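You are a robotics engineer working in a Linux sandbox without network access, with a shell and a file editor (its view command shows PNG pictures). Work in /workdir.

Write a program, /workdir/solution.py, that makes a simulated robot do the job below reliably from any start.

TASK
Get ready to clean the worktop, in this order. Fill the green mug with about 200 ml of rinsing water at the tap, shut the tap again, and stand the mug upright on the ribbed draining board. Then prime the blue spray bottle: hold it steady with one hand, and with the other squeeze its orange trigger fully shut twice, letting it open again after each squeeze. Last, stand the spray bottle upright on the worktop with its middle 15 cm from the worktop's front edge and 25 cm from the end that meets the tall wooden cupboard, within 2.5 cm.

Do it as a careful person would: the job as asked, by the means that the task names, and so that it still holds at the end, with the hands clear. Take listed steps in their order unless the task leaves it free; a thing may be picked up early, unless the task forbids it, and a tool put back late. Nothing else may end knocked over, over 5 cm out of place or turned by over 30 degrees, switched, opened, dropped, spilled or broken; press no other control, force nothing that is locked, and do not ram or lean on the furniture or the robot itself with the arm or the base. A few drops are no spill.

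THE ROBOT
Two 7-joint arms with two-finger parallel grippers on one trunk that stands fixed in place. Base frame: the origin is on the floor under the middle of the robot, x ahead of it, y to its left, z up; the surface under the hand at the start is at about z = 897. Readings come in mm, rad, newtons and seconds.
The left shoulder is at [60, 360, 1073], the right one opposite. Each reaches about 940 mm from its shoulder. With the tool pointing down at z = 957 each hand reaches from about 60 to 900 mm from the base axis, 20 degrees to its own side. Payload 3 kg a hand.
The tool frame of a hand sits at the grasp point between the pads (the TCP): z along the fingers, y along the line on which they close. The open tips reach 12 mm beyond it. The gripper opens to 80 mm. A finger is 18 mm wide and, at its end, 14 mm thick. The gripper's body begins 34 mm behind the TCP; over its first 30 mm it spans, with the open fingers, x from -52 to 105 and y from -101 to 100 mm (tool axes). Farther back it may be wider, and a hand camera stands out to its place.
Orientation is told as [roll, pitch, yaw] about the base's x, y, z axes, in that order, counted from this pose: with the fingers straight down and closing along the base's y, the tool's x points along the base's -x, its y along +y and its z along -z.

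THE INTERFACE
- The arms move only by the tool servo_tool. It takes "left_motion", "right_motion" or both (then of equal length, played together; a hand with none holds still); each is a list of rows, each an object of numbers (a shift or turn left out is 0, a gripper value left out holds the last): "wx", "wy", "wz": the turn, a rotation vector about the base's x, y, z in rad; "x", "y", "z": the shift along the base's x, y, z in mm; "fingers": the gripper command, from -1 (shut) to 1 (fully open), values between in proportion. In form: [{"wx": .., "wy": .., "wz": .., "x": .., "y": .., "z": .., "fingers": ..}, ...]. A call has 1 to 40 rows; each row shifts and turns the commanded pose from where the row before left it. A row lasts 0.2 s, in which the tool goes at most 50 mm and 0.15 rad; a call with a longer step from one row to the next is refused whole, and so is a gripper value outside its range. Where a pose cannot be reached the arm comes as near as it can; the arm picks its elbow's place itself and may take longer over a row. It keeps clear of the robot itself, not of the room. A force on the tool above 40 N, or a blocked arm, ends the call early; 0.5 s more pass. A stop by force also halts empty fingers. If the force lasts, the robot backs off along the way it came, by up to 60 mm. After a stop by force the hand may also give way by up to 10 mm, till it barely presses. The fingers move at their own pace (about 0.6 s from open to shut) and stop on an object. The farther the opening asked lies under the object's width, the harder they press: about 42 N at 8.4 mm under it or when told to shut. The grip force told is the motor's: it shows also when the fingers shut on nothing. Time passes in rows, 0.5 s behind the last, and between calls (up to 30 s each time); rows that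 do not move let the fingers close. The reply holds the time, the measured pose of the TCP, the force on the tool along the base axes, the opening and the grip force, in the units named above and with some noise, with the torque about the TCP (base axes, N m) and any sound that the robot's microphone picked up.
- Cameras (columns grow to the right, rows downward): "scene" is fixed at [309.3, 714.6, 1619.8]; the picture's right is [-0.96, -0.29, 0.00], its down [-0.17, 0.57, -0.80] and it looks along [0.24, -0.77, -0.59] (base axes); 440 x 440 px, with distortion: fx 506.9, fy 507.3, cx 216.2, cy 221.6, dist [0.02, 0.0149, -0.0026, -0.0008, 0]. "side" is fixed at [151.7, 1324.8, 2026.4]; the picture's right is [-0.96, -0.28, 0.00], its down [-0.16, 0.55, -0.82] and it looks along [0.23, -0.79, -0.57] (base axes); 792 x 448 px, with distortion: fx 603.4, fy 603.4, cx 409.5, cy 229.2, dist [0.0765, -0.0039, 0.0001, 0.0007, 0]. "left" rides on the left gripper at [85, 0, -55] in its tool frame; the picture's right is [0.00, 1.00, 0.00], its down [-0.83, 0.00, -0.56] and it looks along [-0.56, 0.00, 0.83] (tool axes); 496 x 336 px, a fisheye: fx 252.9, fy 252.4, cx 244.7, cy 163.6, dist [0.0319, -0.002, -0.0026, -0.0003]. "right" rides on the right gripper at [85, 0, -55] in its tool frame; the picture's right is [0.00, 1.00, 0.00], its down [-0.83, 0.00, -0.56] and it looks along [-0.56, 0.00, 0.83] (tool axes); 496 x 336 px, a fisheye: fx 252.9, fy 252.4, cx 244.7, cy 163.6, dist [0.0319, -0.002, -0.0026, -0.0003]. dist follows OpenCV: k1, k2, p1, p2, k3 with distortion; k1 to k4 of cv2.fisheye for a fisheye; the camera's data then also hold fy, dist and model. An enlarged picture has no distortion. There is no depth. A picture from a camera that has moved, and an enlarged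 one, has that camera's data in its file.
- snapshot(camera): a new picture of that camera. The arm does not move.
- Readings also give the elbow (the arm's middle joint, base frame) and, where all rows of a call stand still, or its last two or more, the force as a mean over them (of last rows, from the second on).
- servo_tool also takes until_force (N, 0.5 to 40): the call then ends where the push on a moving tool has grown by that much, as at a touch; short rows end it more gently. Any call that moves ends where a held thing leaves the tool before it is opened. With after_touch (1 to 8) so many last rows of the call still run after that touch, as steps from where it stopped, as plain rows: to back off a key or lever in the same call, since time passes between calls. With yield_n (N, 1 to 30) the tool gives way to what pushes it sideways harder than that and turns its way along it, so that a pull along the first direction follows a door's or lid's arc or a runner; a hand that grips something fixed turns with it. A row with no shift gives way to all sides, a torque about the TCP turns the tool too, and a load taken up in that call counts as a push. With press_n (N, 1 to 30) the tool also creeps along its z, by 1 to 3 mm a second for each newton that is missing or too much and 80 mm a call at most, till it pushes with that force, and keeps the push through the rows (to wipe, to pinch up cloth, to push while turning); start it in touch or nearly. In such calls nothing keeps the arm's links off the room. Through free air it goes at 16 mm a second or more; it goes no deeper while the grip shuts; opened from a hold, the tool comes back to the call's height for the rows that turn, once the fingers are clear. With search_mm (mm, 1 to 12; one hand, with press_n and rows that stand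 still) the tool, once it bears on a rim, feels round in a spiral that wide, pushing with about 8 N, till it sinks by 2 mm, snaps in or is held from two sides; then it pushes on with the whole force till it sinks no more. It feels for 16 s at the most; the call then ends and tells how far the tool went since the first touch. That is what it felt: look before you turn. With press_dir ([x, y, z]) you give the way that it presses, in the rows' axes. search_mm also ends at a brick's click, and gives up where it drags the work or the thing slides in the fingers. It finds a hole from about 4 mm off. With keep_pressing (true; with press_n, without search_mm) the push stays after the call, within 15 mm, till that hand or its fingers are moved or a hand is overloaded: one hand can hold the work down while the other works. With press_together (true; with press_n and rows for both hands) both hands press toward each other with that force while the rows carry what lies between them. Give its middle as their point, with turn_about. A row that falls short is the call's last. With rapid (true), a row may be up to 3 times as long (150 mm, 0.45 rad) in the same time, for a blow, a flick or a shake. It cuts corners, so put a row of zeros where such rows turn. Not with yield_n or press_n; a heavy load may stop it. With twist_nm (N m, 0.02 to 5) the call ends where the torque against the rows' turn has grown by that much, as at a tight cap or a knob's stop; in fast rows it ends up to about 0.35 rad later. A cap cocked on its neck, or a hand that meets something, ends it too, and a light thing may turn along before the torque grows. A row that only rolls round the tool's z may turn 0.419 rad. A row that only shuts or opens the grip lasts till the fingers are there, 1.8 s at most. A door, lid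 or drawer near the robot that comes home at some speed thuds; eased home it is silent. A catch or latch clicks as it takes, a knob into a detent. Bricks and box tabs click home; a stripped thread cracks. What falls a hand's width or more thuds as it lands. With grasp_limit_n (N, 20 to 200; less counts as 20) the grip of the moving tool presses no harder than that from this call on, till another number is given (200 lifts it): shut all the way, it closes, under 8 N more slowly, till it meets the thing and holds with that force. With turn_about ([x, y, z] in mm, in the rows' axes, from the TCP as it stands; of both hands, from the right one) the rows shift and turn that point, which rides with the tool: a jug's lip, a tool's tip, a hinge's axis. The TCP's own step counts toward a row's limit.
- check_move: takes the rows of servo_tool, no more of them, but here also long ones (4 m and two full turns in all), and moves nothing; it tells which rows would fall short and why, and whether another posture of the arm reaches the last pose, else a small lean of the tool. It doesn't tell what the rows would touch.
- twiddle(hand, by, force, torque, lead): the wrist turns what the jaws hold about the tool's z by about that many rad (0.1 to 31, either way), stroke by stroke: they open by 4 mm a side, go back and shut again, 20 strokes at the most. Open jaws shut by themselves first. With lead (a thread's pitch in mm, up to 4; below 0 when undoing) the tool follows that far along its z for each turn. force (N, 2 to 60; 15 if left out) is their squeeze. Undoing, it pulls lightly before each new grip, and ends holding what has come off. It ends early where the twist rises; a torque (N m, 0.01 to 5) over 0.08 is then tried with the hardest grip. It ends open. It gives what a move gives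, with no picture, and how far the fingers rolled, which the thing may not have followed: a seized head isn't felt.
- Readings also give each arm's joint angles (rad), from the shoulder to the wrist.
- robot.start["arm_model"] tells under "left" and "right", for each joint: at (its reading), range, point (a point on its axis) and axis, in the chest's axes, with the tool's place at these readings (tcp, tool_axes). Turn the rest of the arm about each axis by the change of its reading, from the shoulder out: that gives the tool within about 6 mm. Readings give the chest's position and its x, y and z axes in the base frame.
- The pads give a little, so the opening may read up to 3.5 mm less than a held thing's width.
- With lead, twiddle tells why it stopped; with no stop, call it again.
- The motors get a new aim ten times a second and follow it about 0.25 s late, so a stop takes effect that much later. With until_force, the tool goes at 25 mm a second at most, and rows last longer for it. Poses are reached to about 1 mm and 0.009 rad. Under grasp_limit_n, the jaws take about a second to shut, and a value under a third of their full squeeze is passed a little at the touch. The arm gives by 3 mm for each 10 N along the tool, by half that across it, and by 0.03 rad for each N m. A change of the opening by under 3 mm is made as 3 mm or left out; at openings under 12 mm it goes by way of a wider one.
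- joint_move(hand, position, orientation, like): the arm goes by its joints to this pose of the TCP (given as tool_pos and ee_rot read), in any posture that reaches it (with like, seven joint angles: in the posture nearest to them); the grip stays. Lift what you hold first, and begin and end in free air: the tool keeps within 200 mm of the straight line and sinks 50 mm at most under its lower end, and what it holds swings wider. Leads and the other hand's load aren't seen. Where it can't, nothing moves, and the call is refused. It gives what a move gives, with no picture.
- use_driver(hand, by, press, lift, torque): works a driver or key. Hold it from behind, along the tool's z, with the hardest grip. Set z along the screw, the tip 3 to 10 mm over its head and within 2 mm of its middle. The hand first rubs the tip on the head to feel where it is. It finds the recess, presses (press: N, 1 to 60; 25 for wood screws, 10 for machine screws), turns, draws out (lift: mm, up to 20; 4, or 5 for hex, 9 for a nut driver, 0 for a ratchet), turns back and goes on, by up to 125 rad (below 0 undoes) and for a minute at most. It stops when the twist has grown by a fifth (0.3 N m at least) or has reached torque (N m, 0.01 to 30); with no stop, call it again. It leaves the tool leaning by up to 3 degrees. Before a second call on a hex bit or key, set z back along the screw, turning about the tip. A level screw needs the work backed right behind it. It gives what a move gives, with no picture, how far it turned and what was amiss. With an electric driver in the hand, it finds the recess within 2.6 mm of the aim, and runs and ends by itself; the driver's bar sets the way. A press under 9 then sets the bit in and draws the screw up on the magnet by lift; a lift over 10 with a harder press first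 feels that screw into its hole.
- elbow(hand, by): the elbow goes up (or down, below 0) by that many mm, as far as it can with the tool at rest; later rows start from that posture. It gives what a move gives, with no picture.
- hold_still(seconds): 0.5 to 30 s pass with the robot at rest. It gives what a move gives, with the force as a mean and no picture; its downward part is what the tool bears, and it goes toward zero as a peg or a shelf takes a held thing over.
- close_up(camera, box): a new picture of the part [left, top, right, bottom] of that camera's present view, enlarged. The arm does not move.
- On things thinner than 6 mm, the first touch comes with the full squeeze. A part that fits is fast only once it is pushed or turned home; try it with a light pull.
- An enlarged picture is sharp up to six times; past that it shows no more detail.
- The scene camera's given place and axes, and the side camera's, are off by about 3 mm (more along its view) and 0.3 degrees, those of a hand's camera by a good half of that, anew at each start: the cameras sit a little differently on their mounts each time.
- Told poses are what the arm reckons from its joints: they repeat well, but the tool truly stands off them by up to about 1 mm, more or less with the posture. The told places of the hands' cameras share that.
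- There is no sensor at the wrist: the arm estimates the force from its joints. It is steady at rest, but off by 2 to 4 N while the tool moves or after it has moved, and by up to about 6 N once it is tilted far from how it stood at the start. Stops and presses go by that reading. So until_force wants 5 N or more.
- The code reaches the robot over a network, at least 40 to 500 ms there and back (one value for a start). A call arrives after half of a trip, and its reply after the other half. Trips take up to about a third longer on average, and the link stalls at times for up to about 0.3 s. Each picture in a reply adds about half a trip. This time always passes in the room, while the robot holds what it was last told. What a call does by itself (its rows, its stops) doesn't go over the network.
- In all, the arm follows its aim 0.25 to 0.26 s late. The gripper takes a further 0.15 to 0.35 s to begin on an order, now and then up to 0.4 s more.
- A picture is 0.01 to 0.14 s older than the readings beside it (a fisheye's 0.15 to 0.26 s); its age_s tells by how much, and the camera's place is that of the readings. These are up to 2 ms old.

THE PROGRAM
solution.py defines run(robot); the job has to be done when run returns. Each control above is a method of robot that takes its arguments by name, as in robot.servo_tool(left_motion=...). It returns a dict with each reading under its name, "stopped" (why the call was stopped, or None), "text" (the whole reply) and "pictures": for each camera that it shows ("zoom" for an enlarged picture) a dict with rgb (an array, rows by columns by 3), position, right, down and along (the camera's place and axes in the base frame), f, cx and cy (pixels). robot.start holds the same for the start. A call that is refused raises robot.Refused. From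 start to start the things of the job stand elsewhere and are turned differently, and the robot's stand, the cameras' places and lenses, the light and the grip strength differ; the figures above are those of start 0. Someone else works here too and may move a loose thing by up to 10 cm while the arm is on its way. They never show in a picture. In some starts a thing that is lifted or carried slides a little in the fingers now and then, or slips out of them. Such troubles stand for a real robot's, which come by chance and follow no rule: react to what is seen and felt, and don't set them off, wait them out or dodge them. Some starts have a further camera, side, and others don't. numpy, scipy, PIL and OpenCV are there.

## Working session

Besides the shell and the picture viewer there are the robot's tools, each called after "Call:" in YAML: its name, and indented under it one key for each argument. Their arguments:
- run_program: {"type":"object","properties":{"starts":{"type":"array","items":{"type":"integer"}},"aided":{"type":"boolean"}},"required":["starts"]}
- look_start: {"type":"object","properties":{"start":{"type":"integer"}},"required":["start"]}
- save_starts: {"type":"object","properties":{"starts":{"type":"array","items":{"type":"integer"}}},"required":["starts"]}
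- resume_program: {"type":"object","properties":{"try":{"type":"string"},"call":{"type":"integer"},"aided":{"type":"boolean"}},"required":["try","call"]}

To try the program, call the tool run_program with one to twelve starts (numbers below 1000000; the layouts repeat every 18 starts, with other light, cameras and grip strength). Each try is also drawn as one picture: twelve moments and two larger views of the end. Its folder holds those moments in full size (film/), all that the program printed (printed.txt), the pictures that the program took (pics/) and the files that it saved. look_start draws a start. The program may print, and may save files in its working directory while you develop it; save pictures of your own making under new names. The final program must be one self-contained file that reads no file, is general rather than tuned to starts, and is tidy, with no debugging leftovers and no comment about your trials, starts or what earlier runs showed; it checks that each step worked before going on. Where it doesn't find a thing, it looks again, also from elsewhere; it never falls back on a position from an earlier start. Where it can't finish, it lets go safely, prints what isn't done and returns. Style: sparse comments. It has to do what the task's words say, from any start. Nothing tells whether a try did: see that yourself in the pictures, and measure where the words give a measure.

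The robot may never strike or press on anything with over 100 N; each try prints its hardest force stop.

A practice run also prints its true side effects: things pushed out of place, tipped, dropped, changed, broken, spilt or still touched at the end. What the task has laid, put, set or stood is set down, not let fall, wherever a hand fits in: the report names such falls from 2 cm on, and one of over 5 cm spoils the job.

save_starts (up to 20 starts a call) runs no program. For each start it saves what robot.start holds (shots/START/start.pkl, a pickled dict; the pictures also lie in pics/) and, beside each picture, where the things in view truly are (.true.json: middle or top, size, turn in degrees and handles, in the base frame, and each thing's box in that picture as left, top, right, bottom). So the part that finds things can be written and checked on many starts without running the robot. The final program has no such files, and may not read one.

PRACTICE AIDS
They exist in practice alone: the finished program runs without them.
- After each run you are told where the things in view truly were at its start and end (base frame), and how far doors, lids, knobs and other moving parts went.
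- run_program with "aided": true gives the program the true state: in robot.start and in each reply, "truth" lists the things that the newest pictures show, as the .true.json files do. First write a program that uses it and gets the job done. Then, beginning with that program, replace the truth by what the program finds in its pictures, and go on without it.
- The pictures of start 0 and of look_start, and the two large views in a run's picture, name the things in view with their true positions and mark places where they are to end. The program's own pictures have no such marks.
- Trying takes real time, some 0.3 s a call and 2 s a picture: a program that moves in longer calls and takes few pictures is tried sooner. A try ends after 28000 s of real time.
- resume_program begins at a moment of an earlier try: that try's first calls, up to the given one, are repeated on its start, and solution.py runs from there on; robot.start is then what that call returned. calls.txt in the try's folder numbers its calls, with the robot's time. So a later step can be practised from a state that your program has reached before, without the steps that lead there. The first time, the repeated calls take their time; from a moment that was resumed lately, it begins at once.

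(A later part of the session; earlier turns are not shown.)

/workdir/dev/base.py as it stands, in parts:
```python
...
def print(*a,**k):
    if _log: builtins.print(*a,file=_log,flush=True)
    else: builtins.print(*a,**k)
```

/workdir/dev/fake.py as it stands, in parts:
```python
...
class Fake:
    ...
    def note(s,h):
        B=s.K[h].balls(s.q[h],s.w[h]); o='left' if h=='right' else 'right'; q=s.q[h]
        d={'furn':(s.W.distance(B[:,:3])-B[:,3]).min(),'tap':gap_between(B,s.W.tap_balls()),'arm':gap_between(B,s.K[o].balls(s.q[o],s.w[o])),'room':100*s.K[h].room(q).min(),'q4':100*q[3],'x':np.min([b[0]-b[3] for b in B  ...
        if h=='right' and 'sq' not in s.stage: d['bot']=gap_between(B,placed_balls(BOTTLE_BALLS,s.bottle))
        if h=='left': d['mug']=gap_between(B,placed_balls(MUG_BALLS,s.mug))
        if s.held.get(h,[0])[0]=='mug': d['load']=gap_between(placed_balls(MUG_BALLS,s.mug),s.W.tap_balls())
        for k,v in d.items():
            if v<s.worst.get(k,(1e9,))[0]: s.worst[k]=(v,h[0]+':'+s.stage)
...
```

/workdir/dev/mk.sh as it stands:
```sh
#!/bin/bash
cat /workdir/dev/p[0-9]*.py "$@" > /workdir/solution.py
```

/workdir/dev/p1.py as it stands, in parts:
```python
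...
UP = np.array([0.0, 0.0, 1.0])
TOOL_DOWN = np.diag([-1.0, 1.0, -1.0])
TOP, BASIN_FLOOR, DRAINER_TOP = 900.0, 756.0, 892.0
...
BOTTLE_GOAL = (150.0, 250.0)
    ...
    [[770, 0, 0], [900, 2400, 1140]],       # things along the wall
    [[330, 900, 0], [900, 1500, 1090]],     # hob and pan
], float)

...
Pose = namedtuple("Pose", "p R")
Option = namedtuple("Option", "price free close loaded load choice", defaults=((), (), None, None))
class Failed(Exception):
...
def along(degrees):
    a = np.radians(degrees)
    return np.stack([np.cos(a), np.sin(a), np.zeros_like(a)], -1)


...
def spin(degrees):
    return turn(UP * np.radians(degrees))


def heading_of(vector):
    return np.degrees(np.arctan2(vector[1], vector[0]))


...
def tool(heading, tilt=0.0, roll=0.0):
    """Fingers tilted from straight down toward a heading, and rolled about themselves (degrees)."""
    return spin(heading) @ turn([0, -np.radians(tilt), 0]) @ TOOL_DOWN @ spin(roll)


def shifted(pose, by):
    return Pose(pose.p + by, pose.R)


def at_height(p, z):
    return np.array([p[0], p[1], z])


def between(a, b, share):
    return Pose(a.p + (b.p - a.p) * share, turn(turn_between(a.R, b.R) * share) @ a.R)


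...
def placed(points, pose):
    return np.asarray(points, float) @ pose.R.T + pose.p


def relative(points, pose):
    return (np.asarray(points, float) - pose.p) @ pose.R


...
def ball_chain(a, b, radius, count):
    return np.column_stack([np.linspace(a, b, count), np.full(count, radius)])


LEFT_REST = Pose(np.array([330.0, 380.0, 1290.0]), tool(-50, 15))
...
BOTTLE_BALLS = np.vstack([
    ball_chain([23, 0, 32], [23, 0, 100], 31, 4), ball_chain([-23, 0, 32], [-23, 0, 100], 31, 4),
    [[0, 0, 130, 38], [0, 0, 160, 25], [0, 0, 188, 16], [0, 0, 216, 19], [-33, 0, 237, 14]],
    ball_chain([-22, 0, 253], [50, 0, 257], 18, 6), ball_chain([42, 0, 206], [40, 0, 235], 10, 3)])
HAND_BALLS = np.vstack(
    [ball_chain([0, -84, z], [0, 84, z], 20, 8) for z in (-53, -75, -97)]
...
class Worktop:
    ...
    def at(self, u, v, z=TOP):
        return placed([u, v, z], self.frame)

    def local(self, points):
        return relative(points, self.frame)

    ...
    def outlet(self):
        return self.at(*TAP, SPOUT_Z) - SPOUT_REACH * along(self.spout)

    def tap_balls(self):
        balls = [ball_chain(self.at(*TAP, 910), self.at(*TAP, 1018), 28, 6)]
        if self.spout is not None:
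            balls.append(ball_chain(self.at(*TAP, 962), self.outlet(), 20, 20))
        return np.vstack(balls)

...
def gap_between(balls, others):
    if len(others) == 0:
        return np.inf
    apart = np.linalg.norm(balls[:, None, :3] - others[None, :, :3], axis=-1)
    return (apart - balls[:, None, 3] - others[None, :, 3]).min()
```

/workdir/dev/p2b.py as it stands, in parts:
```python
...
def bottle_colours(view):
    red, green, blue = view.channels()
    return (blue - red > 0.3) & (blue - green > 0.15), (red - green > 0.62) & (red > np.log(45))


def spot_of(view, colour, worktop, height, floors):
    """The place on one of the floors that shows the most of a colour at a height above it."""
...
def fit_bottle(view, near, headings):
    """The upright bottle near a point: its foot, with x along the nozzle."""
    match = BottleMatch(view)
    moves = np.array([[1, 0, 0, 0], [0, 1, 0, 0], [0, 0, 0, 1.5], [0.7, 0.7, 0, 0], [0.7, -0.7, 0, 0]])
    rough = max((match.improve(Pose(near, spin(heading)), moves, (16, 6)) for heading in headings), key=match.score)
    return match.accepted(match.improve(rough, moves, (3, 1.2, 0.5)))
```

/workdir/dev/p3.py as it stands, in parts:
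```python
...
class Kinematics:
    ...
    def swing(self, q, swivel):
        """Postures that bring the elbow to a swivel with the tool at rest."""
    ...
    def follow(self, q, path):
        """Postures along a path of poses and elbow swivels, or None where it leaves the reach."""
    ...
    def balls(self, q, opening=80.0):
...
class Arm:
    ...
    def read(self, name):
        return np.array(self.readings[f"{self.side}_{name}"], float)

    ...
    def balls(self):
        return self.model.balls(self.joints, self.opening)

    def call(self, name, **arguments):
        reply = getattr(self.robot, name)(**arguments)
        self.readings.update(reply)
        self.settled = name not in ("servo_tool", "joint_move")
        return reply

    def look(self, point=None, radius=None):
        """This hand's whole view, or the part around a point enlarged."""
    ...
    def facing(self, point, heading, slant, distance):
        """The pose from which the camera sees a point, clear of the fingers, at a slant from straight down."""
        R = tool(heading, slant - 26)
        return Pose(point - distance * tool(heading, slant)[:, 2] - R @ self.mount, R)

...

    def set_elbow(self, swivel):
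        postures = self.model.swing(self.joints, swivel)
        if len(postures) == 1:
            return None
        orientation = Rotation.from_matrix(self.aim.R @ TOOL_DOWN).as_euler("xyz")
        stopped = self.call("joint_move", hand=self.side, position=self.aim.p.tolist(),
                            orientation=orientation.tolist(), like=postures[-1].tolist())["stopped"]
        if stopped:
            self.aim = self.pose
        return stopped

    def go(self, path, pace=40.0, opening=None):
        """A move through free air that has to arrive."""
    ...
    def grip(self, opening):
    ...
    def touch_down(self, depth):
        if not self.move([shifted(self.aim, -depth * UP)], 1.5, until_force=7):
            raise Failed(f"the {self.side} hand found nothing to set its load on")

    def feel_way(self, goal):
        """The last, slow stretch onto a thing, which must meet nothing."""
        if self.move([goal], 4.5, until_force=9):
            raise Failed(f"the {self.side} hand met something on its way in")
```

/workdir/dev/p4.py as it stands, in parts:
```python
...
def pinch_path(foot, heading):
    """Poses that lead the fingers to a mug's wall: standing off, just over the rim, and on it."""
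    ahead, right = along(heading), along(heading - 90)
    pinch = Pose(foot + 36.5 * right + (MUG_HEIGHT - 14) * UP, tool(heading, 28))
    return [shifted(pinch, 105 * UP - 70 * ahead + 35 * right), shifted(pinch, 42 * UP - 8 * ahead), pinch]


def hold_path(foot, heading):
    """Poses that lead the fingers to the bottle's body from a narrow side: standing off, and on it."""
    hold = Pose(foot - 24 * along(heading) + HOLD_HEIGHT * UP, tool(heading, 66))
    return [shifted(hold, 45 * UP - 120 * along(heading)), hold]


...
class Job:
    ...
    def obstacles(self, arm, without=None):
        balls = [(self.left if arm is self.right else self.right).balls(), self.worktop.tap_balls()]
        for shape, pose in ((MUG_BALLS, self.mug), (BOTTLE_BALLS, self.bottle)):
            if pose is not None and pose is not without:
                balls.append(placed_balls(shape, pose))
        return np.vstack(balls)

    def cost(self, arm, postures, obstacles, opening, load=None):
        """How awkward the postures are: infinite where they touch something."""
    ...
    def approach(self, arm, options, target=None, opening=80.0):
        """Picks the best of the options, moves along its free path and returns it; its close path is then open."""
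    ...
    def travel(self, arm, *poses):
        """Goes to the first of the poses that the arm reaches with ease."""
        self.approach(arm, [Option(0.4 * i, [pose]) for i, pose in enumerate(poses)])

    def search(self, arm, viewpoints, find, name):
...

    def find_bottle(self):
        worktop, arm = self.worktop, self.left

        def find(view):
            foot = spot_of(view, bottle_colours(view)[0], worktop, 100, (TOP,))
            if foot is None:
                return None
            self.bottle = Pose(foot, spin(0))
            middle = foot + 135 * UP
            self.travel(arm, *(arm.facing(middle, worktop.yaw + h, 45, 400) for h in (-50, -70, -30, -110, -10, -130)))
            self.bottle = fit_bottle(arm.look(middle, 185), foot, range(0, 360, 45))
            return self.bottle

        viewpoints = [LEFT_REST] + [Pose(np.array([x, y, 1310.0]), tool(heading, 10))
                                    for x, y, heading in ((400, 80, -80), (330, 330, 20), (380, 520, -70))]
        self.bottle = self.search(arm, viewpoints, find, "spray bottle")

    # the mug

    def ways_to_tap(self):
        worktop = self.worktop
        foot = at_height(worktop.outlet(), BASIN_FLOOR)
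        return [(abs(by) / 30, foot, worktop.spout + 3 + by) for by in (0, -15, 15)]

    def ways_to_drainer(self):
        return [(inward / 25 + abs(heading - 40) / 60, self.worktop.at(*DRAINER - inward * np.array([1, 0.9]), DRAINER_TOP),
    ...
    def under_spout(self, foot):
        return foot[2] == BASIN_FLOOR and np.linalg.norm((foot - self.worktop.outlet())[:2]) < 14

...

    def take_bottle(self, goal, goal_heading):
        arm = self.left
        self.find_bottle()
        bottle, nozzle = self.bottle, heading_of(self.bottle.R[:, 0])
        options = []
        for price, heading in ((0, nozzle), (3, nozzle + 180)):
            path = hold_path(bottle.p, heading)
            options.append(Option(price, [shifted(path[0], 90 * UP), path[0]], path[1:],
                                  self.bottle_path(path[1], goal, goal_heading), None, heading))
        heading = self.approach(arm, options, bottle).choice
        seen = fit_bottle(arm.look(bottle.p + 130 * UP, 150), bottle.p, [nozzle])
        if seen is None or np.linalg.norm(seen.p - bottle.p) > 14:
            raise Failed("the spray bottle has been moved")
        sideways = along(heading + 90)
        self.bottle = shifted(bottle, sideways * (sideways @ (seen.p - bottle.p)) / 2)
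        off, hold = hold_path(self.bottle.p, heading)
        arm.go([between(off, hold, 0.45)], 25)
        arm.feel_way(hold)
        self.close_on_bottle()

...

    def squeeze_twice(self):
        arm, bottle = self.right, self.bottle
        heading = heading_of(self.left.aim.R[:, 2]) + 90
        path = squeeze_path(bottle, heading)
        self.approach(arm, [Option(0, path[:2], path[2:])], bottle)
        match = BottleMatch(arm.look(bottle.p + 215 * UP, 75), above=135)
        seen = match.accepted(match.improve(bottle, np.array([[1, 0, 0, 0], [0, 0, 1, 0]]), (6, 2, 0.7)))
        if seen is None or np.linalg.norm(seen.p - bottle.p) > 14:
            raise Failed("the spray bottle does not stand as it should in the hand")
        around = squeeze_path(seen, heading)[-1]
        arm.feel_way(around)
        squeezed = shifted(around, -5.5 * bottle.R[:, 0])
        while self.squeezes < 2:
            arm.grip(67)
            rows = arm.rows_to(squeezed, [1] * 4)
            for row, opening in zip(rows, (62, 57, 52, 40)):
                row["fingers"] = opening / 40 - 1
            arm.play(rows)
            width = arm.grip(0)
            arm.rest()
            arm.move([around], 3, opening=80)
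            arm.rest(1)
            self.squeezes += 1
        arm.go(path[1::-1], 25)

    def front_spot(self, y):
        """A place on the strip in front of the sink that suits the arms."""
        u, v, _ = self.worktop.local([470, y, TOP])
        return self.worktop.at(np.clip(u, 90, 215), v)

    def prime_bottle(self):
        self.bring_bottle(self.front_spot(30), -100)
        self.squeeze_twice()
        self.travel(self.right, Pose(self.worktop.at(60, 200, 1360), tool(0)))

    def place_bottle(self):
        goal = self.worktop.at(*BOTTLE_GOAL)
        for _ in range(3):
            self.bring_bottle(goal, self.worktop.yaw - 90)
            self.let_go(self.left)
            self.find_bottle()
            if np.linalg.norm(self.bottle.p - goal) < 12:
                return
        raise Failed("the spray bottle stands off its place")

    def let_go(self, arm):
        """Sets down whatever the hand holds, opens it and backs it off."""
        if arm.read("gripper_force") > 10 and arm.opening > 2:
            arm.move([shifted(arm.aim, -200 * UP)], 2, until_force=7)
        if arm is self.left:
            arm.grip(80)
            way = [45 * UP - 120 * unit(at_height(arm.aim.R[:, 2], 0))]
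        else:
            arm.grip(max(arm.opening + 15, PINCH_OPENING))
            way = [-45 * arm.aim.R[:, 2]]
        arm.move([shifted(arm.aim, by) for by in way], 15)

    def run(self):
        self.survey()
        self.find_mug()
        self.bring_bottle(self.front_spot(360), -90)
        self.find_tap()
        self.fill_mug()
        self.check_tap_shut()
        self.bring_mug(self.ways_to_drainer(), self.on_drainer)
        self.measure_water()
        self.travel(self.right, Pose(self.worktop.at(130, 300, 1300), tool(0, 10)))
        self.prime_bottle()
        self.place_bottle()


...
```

```bash
cd /workdir; python - <<'EOF'
s=open('dev/p1.py').read()
s=s.replace("    [[330, 900, 0], [900, 1500, 1090]],     # hob and pan\n","    [[320, 900, 0], [900, 1500, 930]],      # hob\n    [[420, 870, 0], [900, 1500, 1070]],     # saucepan\n")
s=s.replace("HAND_BALLS = np","MAST_BALLS = ball_chain([-40, 0, 760], [-40, 0, 1720], 70, 13)\nHAND_BALLS = np",1)
s=s.replace('''    def tap_balls(self):''','''    def under_outlet(self):
        """Where the mug catches the stream and leaves the hand room beside the spout."""
        return at_height(self.outlet() + 11 * along(self.spout - 132), BASIN_FLOOR)

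    def tap_balls(self):''')
open('dev/p1.py','w').write(s)
s=open('dev/p3.py').read()
a=s.index("    def set_elbow"); b=s.index("    def go(")
s=s[:a]+'''    def set_elbow(self, swivel):
        orientation = Rotation.from_matrix(self.aim.R @ TOOL_DOWN).as_euler("xyz")
        for q in self.model.swing(self.joints, swivel)[:0:-3][::-1]:
            stopped = self.call("joint_move", hand=self.side, position=self.aim.p.tolist(),
                                orientation=orientation.tolist(), like=q.tolist())["stopped"]
            if stopped:
                self.aim = self.pose
                return stopped
        return None

'''+s[b:]
open('dev/p3.py','w').write(s)
s=open('dev/p4.py').read()
s=s.replace("42 * UP - 8 * ahead","39 * UP - 11 * ahead")
s=s.replace(".balls(), self.worktop.tap_balls()]",".balls(), self.worktop.tap_balls(), MAST_BALLS]")
s=s.replace('''        worktop = self.worktop
        foot = at_height(worktop.outlet(), BASIN_FLOOR)
        return [(abs(by) / 30, foot, worktop.spout + 3 + by) for by in (0, -15, 15)]''','''        return [(abs(by) / 30, self.worktop.under_outlet(), self.worktop.spout + 3 + by) for by in (0, -15, 15)]''')
s=s.replace("np.linalg.norm((foot - self.worktop.outlet())[:2]) < 14","np.linalg.norm((foot - self.worktop.outlet())[:2]) < 19")
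a=s.index("    def find_bottle"); b=s.index("    # the mug")
s=s[:a]+'''    def bottle_near(self, foot):
        """Steps up to a place and looks at the bottle there."""
        arm, middle = self.left, foot + 135 * UP
        self.bottle = Pose(foot, spin(-90))
        self.travel(arm, *(arm.facing(middle, heading, 45, 400) for heading in (-50, -70, -30, -110, -10, -130)))
        return fit_bottle(arm.look(middle, 185), foot, range(0, 360, 45))

    def find_bottle(self):
        def find(view):
            foot = spot_of(view, bottle_colours(view)[0], self.worktop, 100, (TOP,))
            return None if foot is None else self.bottle_near(foot)

        viewpoints = [LEFT_REST] + [Pose(np.array([x, y, 1310.0]), tool(heading, 10))
                                    for x, y, heading in ((400, 80, -80), (330, 330, 20), (380, 520, -70))]
        self.bottle = self.search(self.left, viewpoints, find, "spray bottle")

'''+s[b:]
a=s.index("    def take_bottle"); b=s.index("    def squeeze_twice")
s=s[:a]+'''    def front_spot(self, y):
        """A place on the strip in front of the sink that suits the arms."""
        u, v, _ = self.worktop.local([470, y, TOP])
        return self.worktop.at(np.clip(u, 90, 215), v)

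    def bottle_stops(self):
        """Out of the right arm's way, between the two arms, and the goal: each with the hand's heading."""
        return [(self.front_spot(360), -90), (self.front_spot(30), -100), (self.worktop.at(*BOTTLE_GOAL), -95)]

    @staticmethod
    def bottle_path(hold, stops):
        return [shifted(pose, 14 * UP) for pose in [hold] + [hold_path(*stop)[1] for stop in stops]]

    def bottle_load(self, hold):
        return np.column_stack([relative(placed(BOTTLE_BALLS[:, :3], self.bottle), hold), BOTTLE_BALLS[:, 3]])

    def check_bottle(self):
        """The bottle as the left hand sees it from just behind, if it stands about where it is thought to."""
        bottle = self.bottle
        seen = fit_bottle(self.left.look(bottle.p + 130 * UP, 150), bottle.p, [heading_of(bottle.R[:, 0])])
        return seen if seen is not None and np.linalg.norm(seen.p - bottle.p) < 13 else None

    def take_bottle(self, stops):
        arm = self.left
        self.find_bottle()
        bottle, nozzle = self.bottle, heading_of(self.bottle.R[:, 0])
        options = []
        for price, heading in ((0, nozzle), (4, nozzle + 180)):
            off, hold = hold_path(bottle.p, heading)
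            for extra, count in ((0, len(stops)), (2, 1)):
                options.append(Option(price + extra, [shifted(off, 90 * UP), off], [hold],
                                      self.bottle_path(hold, stops[:count]), self.bottle_load(hold), heading))
        heading = self.approach(arm, options, bottle).choice
        seen = self.check_bottle()
        if seen is None:
            raise Failed("the spray bottle has been moved")
        sideways = along(heading + 90)
        self.bottle = shifted(bottle, sideways * (sideways @ (seen.p - bottle.p)) / 2)
        off, hold = hold_path(self.bottle.p, heading)
        arm.go([between(off, hold, 0.4)], 25)
        arm.feel_way(hold)
        self.close_on_bottle()

    def close_on_bottle(self):
        if not 48 < self.left.grip(0) < 64:
            raise Failed("the fingers missed the spray bottle")

    def holds_bottle(self):
        return 30 < self.left.opening < 66 and self.left.read("gripper_force") > 10

    def carry_bottle(self, stop):
        arm, hold = self.left, self.left.aim
        path, goal = self.bottle_path(hold, [stop]), hold_path(*stop)[1]
        postures = arm.model.follow(arm.joints, path)
        if self.cost(arm, postures, self.obstacles(arm, self.bottle), 58, self.bottle_load(hold)) == np.inf:
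            raise Failed("the left arm needs another posture")
        arm.go(path, 16)
        if not self.holds_bottle():
            raise Failed("the spray bottle slipped out of the fingers")
        arm.touch_down(26)
        self.bottle = Pose(stop[0], goal.R @ hold.R.T @ self.bottle.R)
        arm.grip(80)
        arm.go([goal], 6)

    def bring_bottle(self, stops, keep_hold):
        """Stands the bottle at the first of the stops that lie ahead of it."""
        for _ in range(5):
            try:
                if not self.holds_bottle():
                    self.take_bottle(stops)
                self.carry_bottle(stops[0])
                if keep_hold:
                    self.close_on_bottle()
                return
            except Failed as trouble:
                print("Trying the spray bottle again:", trouble)
                self.let_go(self.left)
        raise Failed("the spray bottle could not be brought to its place")

'''+s[b:]
a=s.index("    def front_spot(self, y):",s.index("def squeeze_twice")); b=s.index("    def let_go")
s=s[:a]+'''    def prime_bottle(self):
        self.bring_bottle(self.bottle_stops()[1:], keep_hold=True)
        self.squeeze_twice()
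        self.travel(self.right, Pose(self.worktop.at(60, 220, 1360), tool(0)))

    def place_bottle(self):
        stops = self.bottle_stops()[2:]
        for _ in range(3):
            self.bring_bottle(stops, keep_hold=False)
            self.let_go(self.left)
            if self.check_bottle() is None:
                self.find_bottle()
            if np.linalg.norm(self.bottle.p - stops[0][0]) < 13:
                self.travel(self.left, LEFT_REST)
                return
        raise Failed("the spray bottle stands off its place")

'''+s[b:]
s=s.replace("self.bring_bottle(self.front_spot(360), -90)","self.bring_bottle(self.bottle_stops(), keep_hold=True)")
open('dev/p4.py','w').write(s)
s=open('dev/fake.py').read()
s=s.replace("'x':np.min([b[0]-b[3] for b in B if abs(b[1])<200 and b[2]<1500]+[999])","'mast':gap_between(B,MAST_BALLS)")
open('dev/fake.py','w').write(s)
EOF
export OMP_NUM_THREADS=1 OPENBLAS_NUM_THREADS=1; (timeout 550 python dev/fake.py 0 0 2 3 4 5 6 7 8 9 > /tmp/a.txt 2>&1 &  timeout 550 python dev/fake.py 0 1 14 17 10 11 12 13 15 16 > /tmp/b.txt 2>&1; wait); cat /tmp/a.txt /tmp/b.txt | cut -c1-200; dev/mk.sh dev/h.py
```

```text
Trying the spray bottle again: the left arm needs another posture
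0 0 ok t223 n96 cpu2 [(100, 40), (40, 40)] [510. 675.] furn18(l:lego) tap13(r:camug) arm22(r:sqtwi) room32(r:camug) q467(r:fimug) mast28(l:brbot) mug112(l:lego) bot96(r:) load37(r:camug)
Trying the spray bottle again: the left arm needs another posture
2 0 ok t216 n94 cpu3 [(100, 40), (25, 25)] [510. 675.] furn7(r:) tap12(r:camug) arm22(r:sqtwi) room28(l:tabot) q486(r:camug) mast49(r:sqtwi) mug115(l:lego) bot96(r:) load37(r:camug)
3 0 ok t200 n88 cpu8 [(130, 40), (25, 25)] [490. 657.] furn8(r:) tap12(r:camug) arm22(r:sqtwi) room5(l:brbot) q482(r:camug) mast42(r:sqtwi) mug111(l:brbot) bot97(r:) load37(r:camug)
Trying the spray bottle again: the left arm needs another posture
4 0 ok t215 n94 cpu2 [(55, 40), (25, 25)] [510. 675.] furn18(l:lego) tap12(r:camug) arm22(r:sqtwi) room27(r:camug) q486(r:camug) mast49(r:sqtwi) mug125(l:lego) bot96(r:) load37(r:camug)
5 0 ok t193 n85 cpu7 [(145, 40), (40, 25)] [490. 657.] furn-5(l:) tap13(r:camug) arm22(r:sqtwi) room9(l:brbot) q483(r:camug) mast48(r:sqtwi) mug115(l:brbot) bot97(r:) load37(r:camug)
6 0 ok t199 n87 cpu7 [(70, 40), (25, 25)] [490. 657.] furn19(r:camug) tap12(r:camug) arm22(r:sqtwi) room5(l:brbot) q481(r:camug) mast43(r:sqtwi) mug110(l:brbot) bot97(r:) load37(r:camug)
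7 0 FAIL the right arm has no clear way t159 n66 cpu23 [(-65, 40), (25, 25)] [490. 657.] furn7(r:camug) tap12(r:camug) arm182(r:camug) room11(r:camug) q478(r:camug) mast32(r:) mug105(l:brbot) bot94(r:
8 0 ok t195 n87 cpu10 [(55, 40), (25, 25)] [490. 657.] furn6(r:) tap12(r:camug) arm22(r:sqtwi) room10(l:brbot) q481(r:camug) mast42(r:sqtwi) mug138(l:brbot) bot97(r:) load2(r:camug)
9 0 ok t198 n87 cpu9 [(175, 40), (40, 25)] [490. 657.] furn16(r:camug) tap13(r:camug) arm22(r:sqtwi) room31(l:plbot) q482(r:camug) mast48(r:sqtwi) mug117(l:brbot) bot97(r:) load37(r:camug)
1 0 ok t196 n85 cpu8 [(175, 40), (40, 25)] [490. 657.] furn16(r:camug) tap13(r:camug) arm22(r:sqtwi) room8(l:brbot) q482(r:camug) mast48(r:sqtwi) mug117(l:brbot) bot97(r:) load37(r:camug)
14 0 ok t193 n85 cpu12 [(145, 40), (40, 40)] [455. 625.] furn19(l:brbot) tap13(r:camug) arm22(r:sqtwi) room4(l:brbot) q465(r:rutap) mast53(r:sqtwi) mug130(l:brbot) bot96(r:) load37(r:camug)
Trying the spray bottle again: the left arm needs another posture
17 0 ok t212 n94 cpu7 [(40, 40), (40, 40)] [470. 639.] furn18(l:lego) tap13(r:camug) arm22(r:sqtwi) room35(r:camug) q463(r:fimug) mast53(r:sqtwi) mug121(l:lego) bot96(r:) load34(r:camug)
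10 0 ok t199 n87 cpu2 [(115, 40), (25, 25)] [510. 675.] furn17(r:) tap12(r:camug) arm22(r:sqtwi) room30(l:plbot) q486(r:camug) mast42(l:brbot) mug121(l:brbot) bot96(r:) load37(r:camug)
11 0 ok t196 n87 cpu5 [(85, 40), (40, 25)] [490. 657.] furn18(r:fitap) tap13(r:camug) arm22(r:sqtwi) room33(l:plbot) q482(r:camug) mast48(r:sqtwi) mug116(l:brbot) bot97(r:) load37(r:camug)
Trying the spray bottle again: the left arm needs another posture
12 0 ok t218 n94 cpu4 [(175, 40), (40, 25)] [510. 675.] furn18(l:lego) tap13(r:camug) arm22(r:sqtwi) room28(l:tabot) q487(r:camug) mast19(l:brbot) mug126(l:lego) bot96(r:) load37(r:camug)
Trying the spray bottle again: the left arm needs another posture
13 0 ok t212 n94 cpu3 [(85, 40), (25, 25)] [510. 675.] furn16(r:) tap12(r:camug) arm22(r:sqtwi) room29(r:camug) q486(r:camug) mast38(l:brbot) mug146(l:lego) bot96(r:) load28(r:camug)
15 0 ok t191 n85 cpu6 [(-20, 40), (25, 25)] [490. 657.] furn19(r:camug) tap12(r:camug) arm22(r:sqtwi) room10(l:brbot) q483(r:camug) mast32(r:camug) mug138(l:brbot) bot97(r:) load12(r:camug)
16 0 ok t195 n87 cpu5 [(55, 40), (40, 40)] [470. 639.] furn18(r:fitap) tap13(r:camug) arm22(r:sqtwi) room9(l:brbot) q477(r:fimug) mast43(r:sqtwi) mug102(l:brbot) bot97(r:) load37(r:camug)
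```

Call:
run_program:
  starts: [0]
  aided: true

```text
start 0: the program ran to its end; ended at 316 s after 167 calls; force stops 0; side effects: none; picture: runs/008_start0/film.png
truly, at the start (base frame, mm): mug middle [378.0, -236.0, 947.0], turned -123.0 degrees; draining board top [760.0, 125.0, 892.0], turned -90.0 degrees; spray bottle middle [489.0, 1.0, 1035.0], turned 90.0 degrees; spray bottle trigger middle [486.0, -35.0, 1126.0], turned to -0.0 degrees (shut 0.0, open 20.0); worktop middle [675.0, 599.0, 881.0], turned -90.0 degrees; cooker hood high fan button middle [604.0, 337.0, 1562.0], slid to -0.0 (shut 0.0, open 2.0)
truly, at the end (base frame, mm): mug middle [741.0, 126.0, 941.0], turned 174.0 degrees; draining board top [760.0, 125.0, 892.0], turned -90.0 degrees; spray bottle middle [400.0, -297.0, 1035.0], turned 86.0 degrees; spray bottle trigger middle [397.0, -334.0, 1125.0], turned to -0.0 degrees (shut 0.0, open 20.0); worktop middle [675.0, 599.0, 881.0], turned -90.0 degrees; cooker hood low fan button middle [604.0, 372.0, 1562.0], slid to -0.0 (shut 0.0, open 2.0); cooker hood light button middle [604.0, 422.0, 1562.0], slid to -0.0 (shut 0.0, open 2.0); cooker hood high fan button middle [604.0, 337.0, 1562.0], slid to -0.0 (shut 0.0, open 2.0)
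truly, parts that move: spray bottle trigger turns from 0 (shut) to 20 (open) degrees: -0 at the start, -0 to 20 on the way, -0 at the end; cooker hood high fan button slides from 0 (shut) to 2 (open) mm: -0 at the start, -0 to -0 on the way, -0 at the end; cooker hood low fan button slides from 0 (shut) to 2 (open) mm: -0 at the start, -0 to -0 on the way, -0 at the end; cooker hood light button slides from 0 (shut) to 2 (open) mm: -0 at the start, -0 to -0 on the way, -0 at the end; front ring knob turns from 0 (shut) to 270 (open) degrees: 0 at the start, 0 to 0 on the way, 0 at the end; dishwasher program dial turns from 0 (shut) to 240 (open) degrees: 0 at the start, 0 to 0 on the way, 0 at the end; back ring knob turns from 0 (shut) to 270 (open) degrees: 0 at the start, 0 to 0 on the way, 0 at the end; tap spout turns from 0 (shut) to 62 (open) degrees: 45 at the start, 45 to 45 on the way, 45 at the end
Trying the spray bottle again: the spray bottle has been moved
Trying the spray bottle again: the spray bottle has been moved
Trying the mug again: the fingers missed the mug's wall
Done: 203 ml
```

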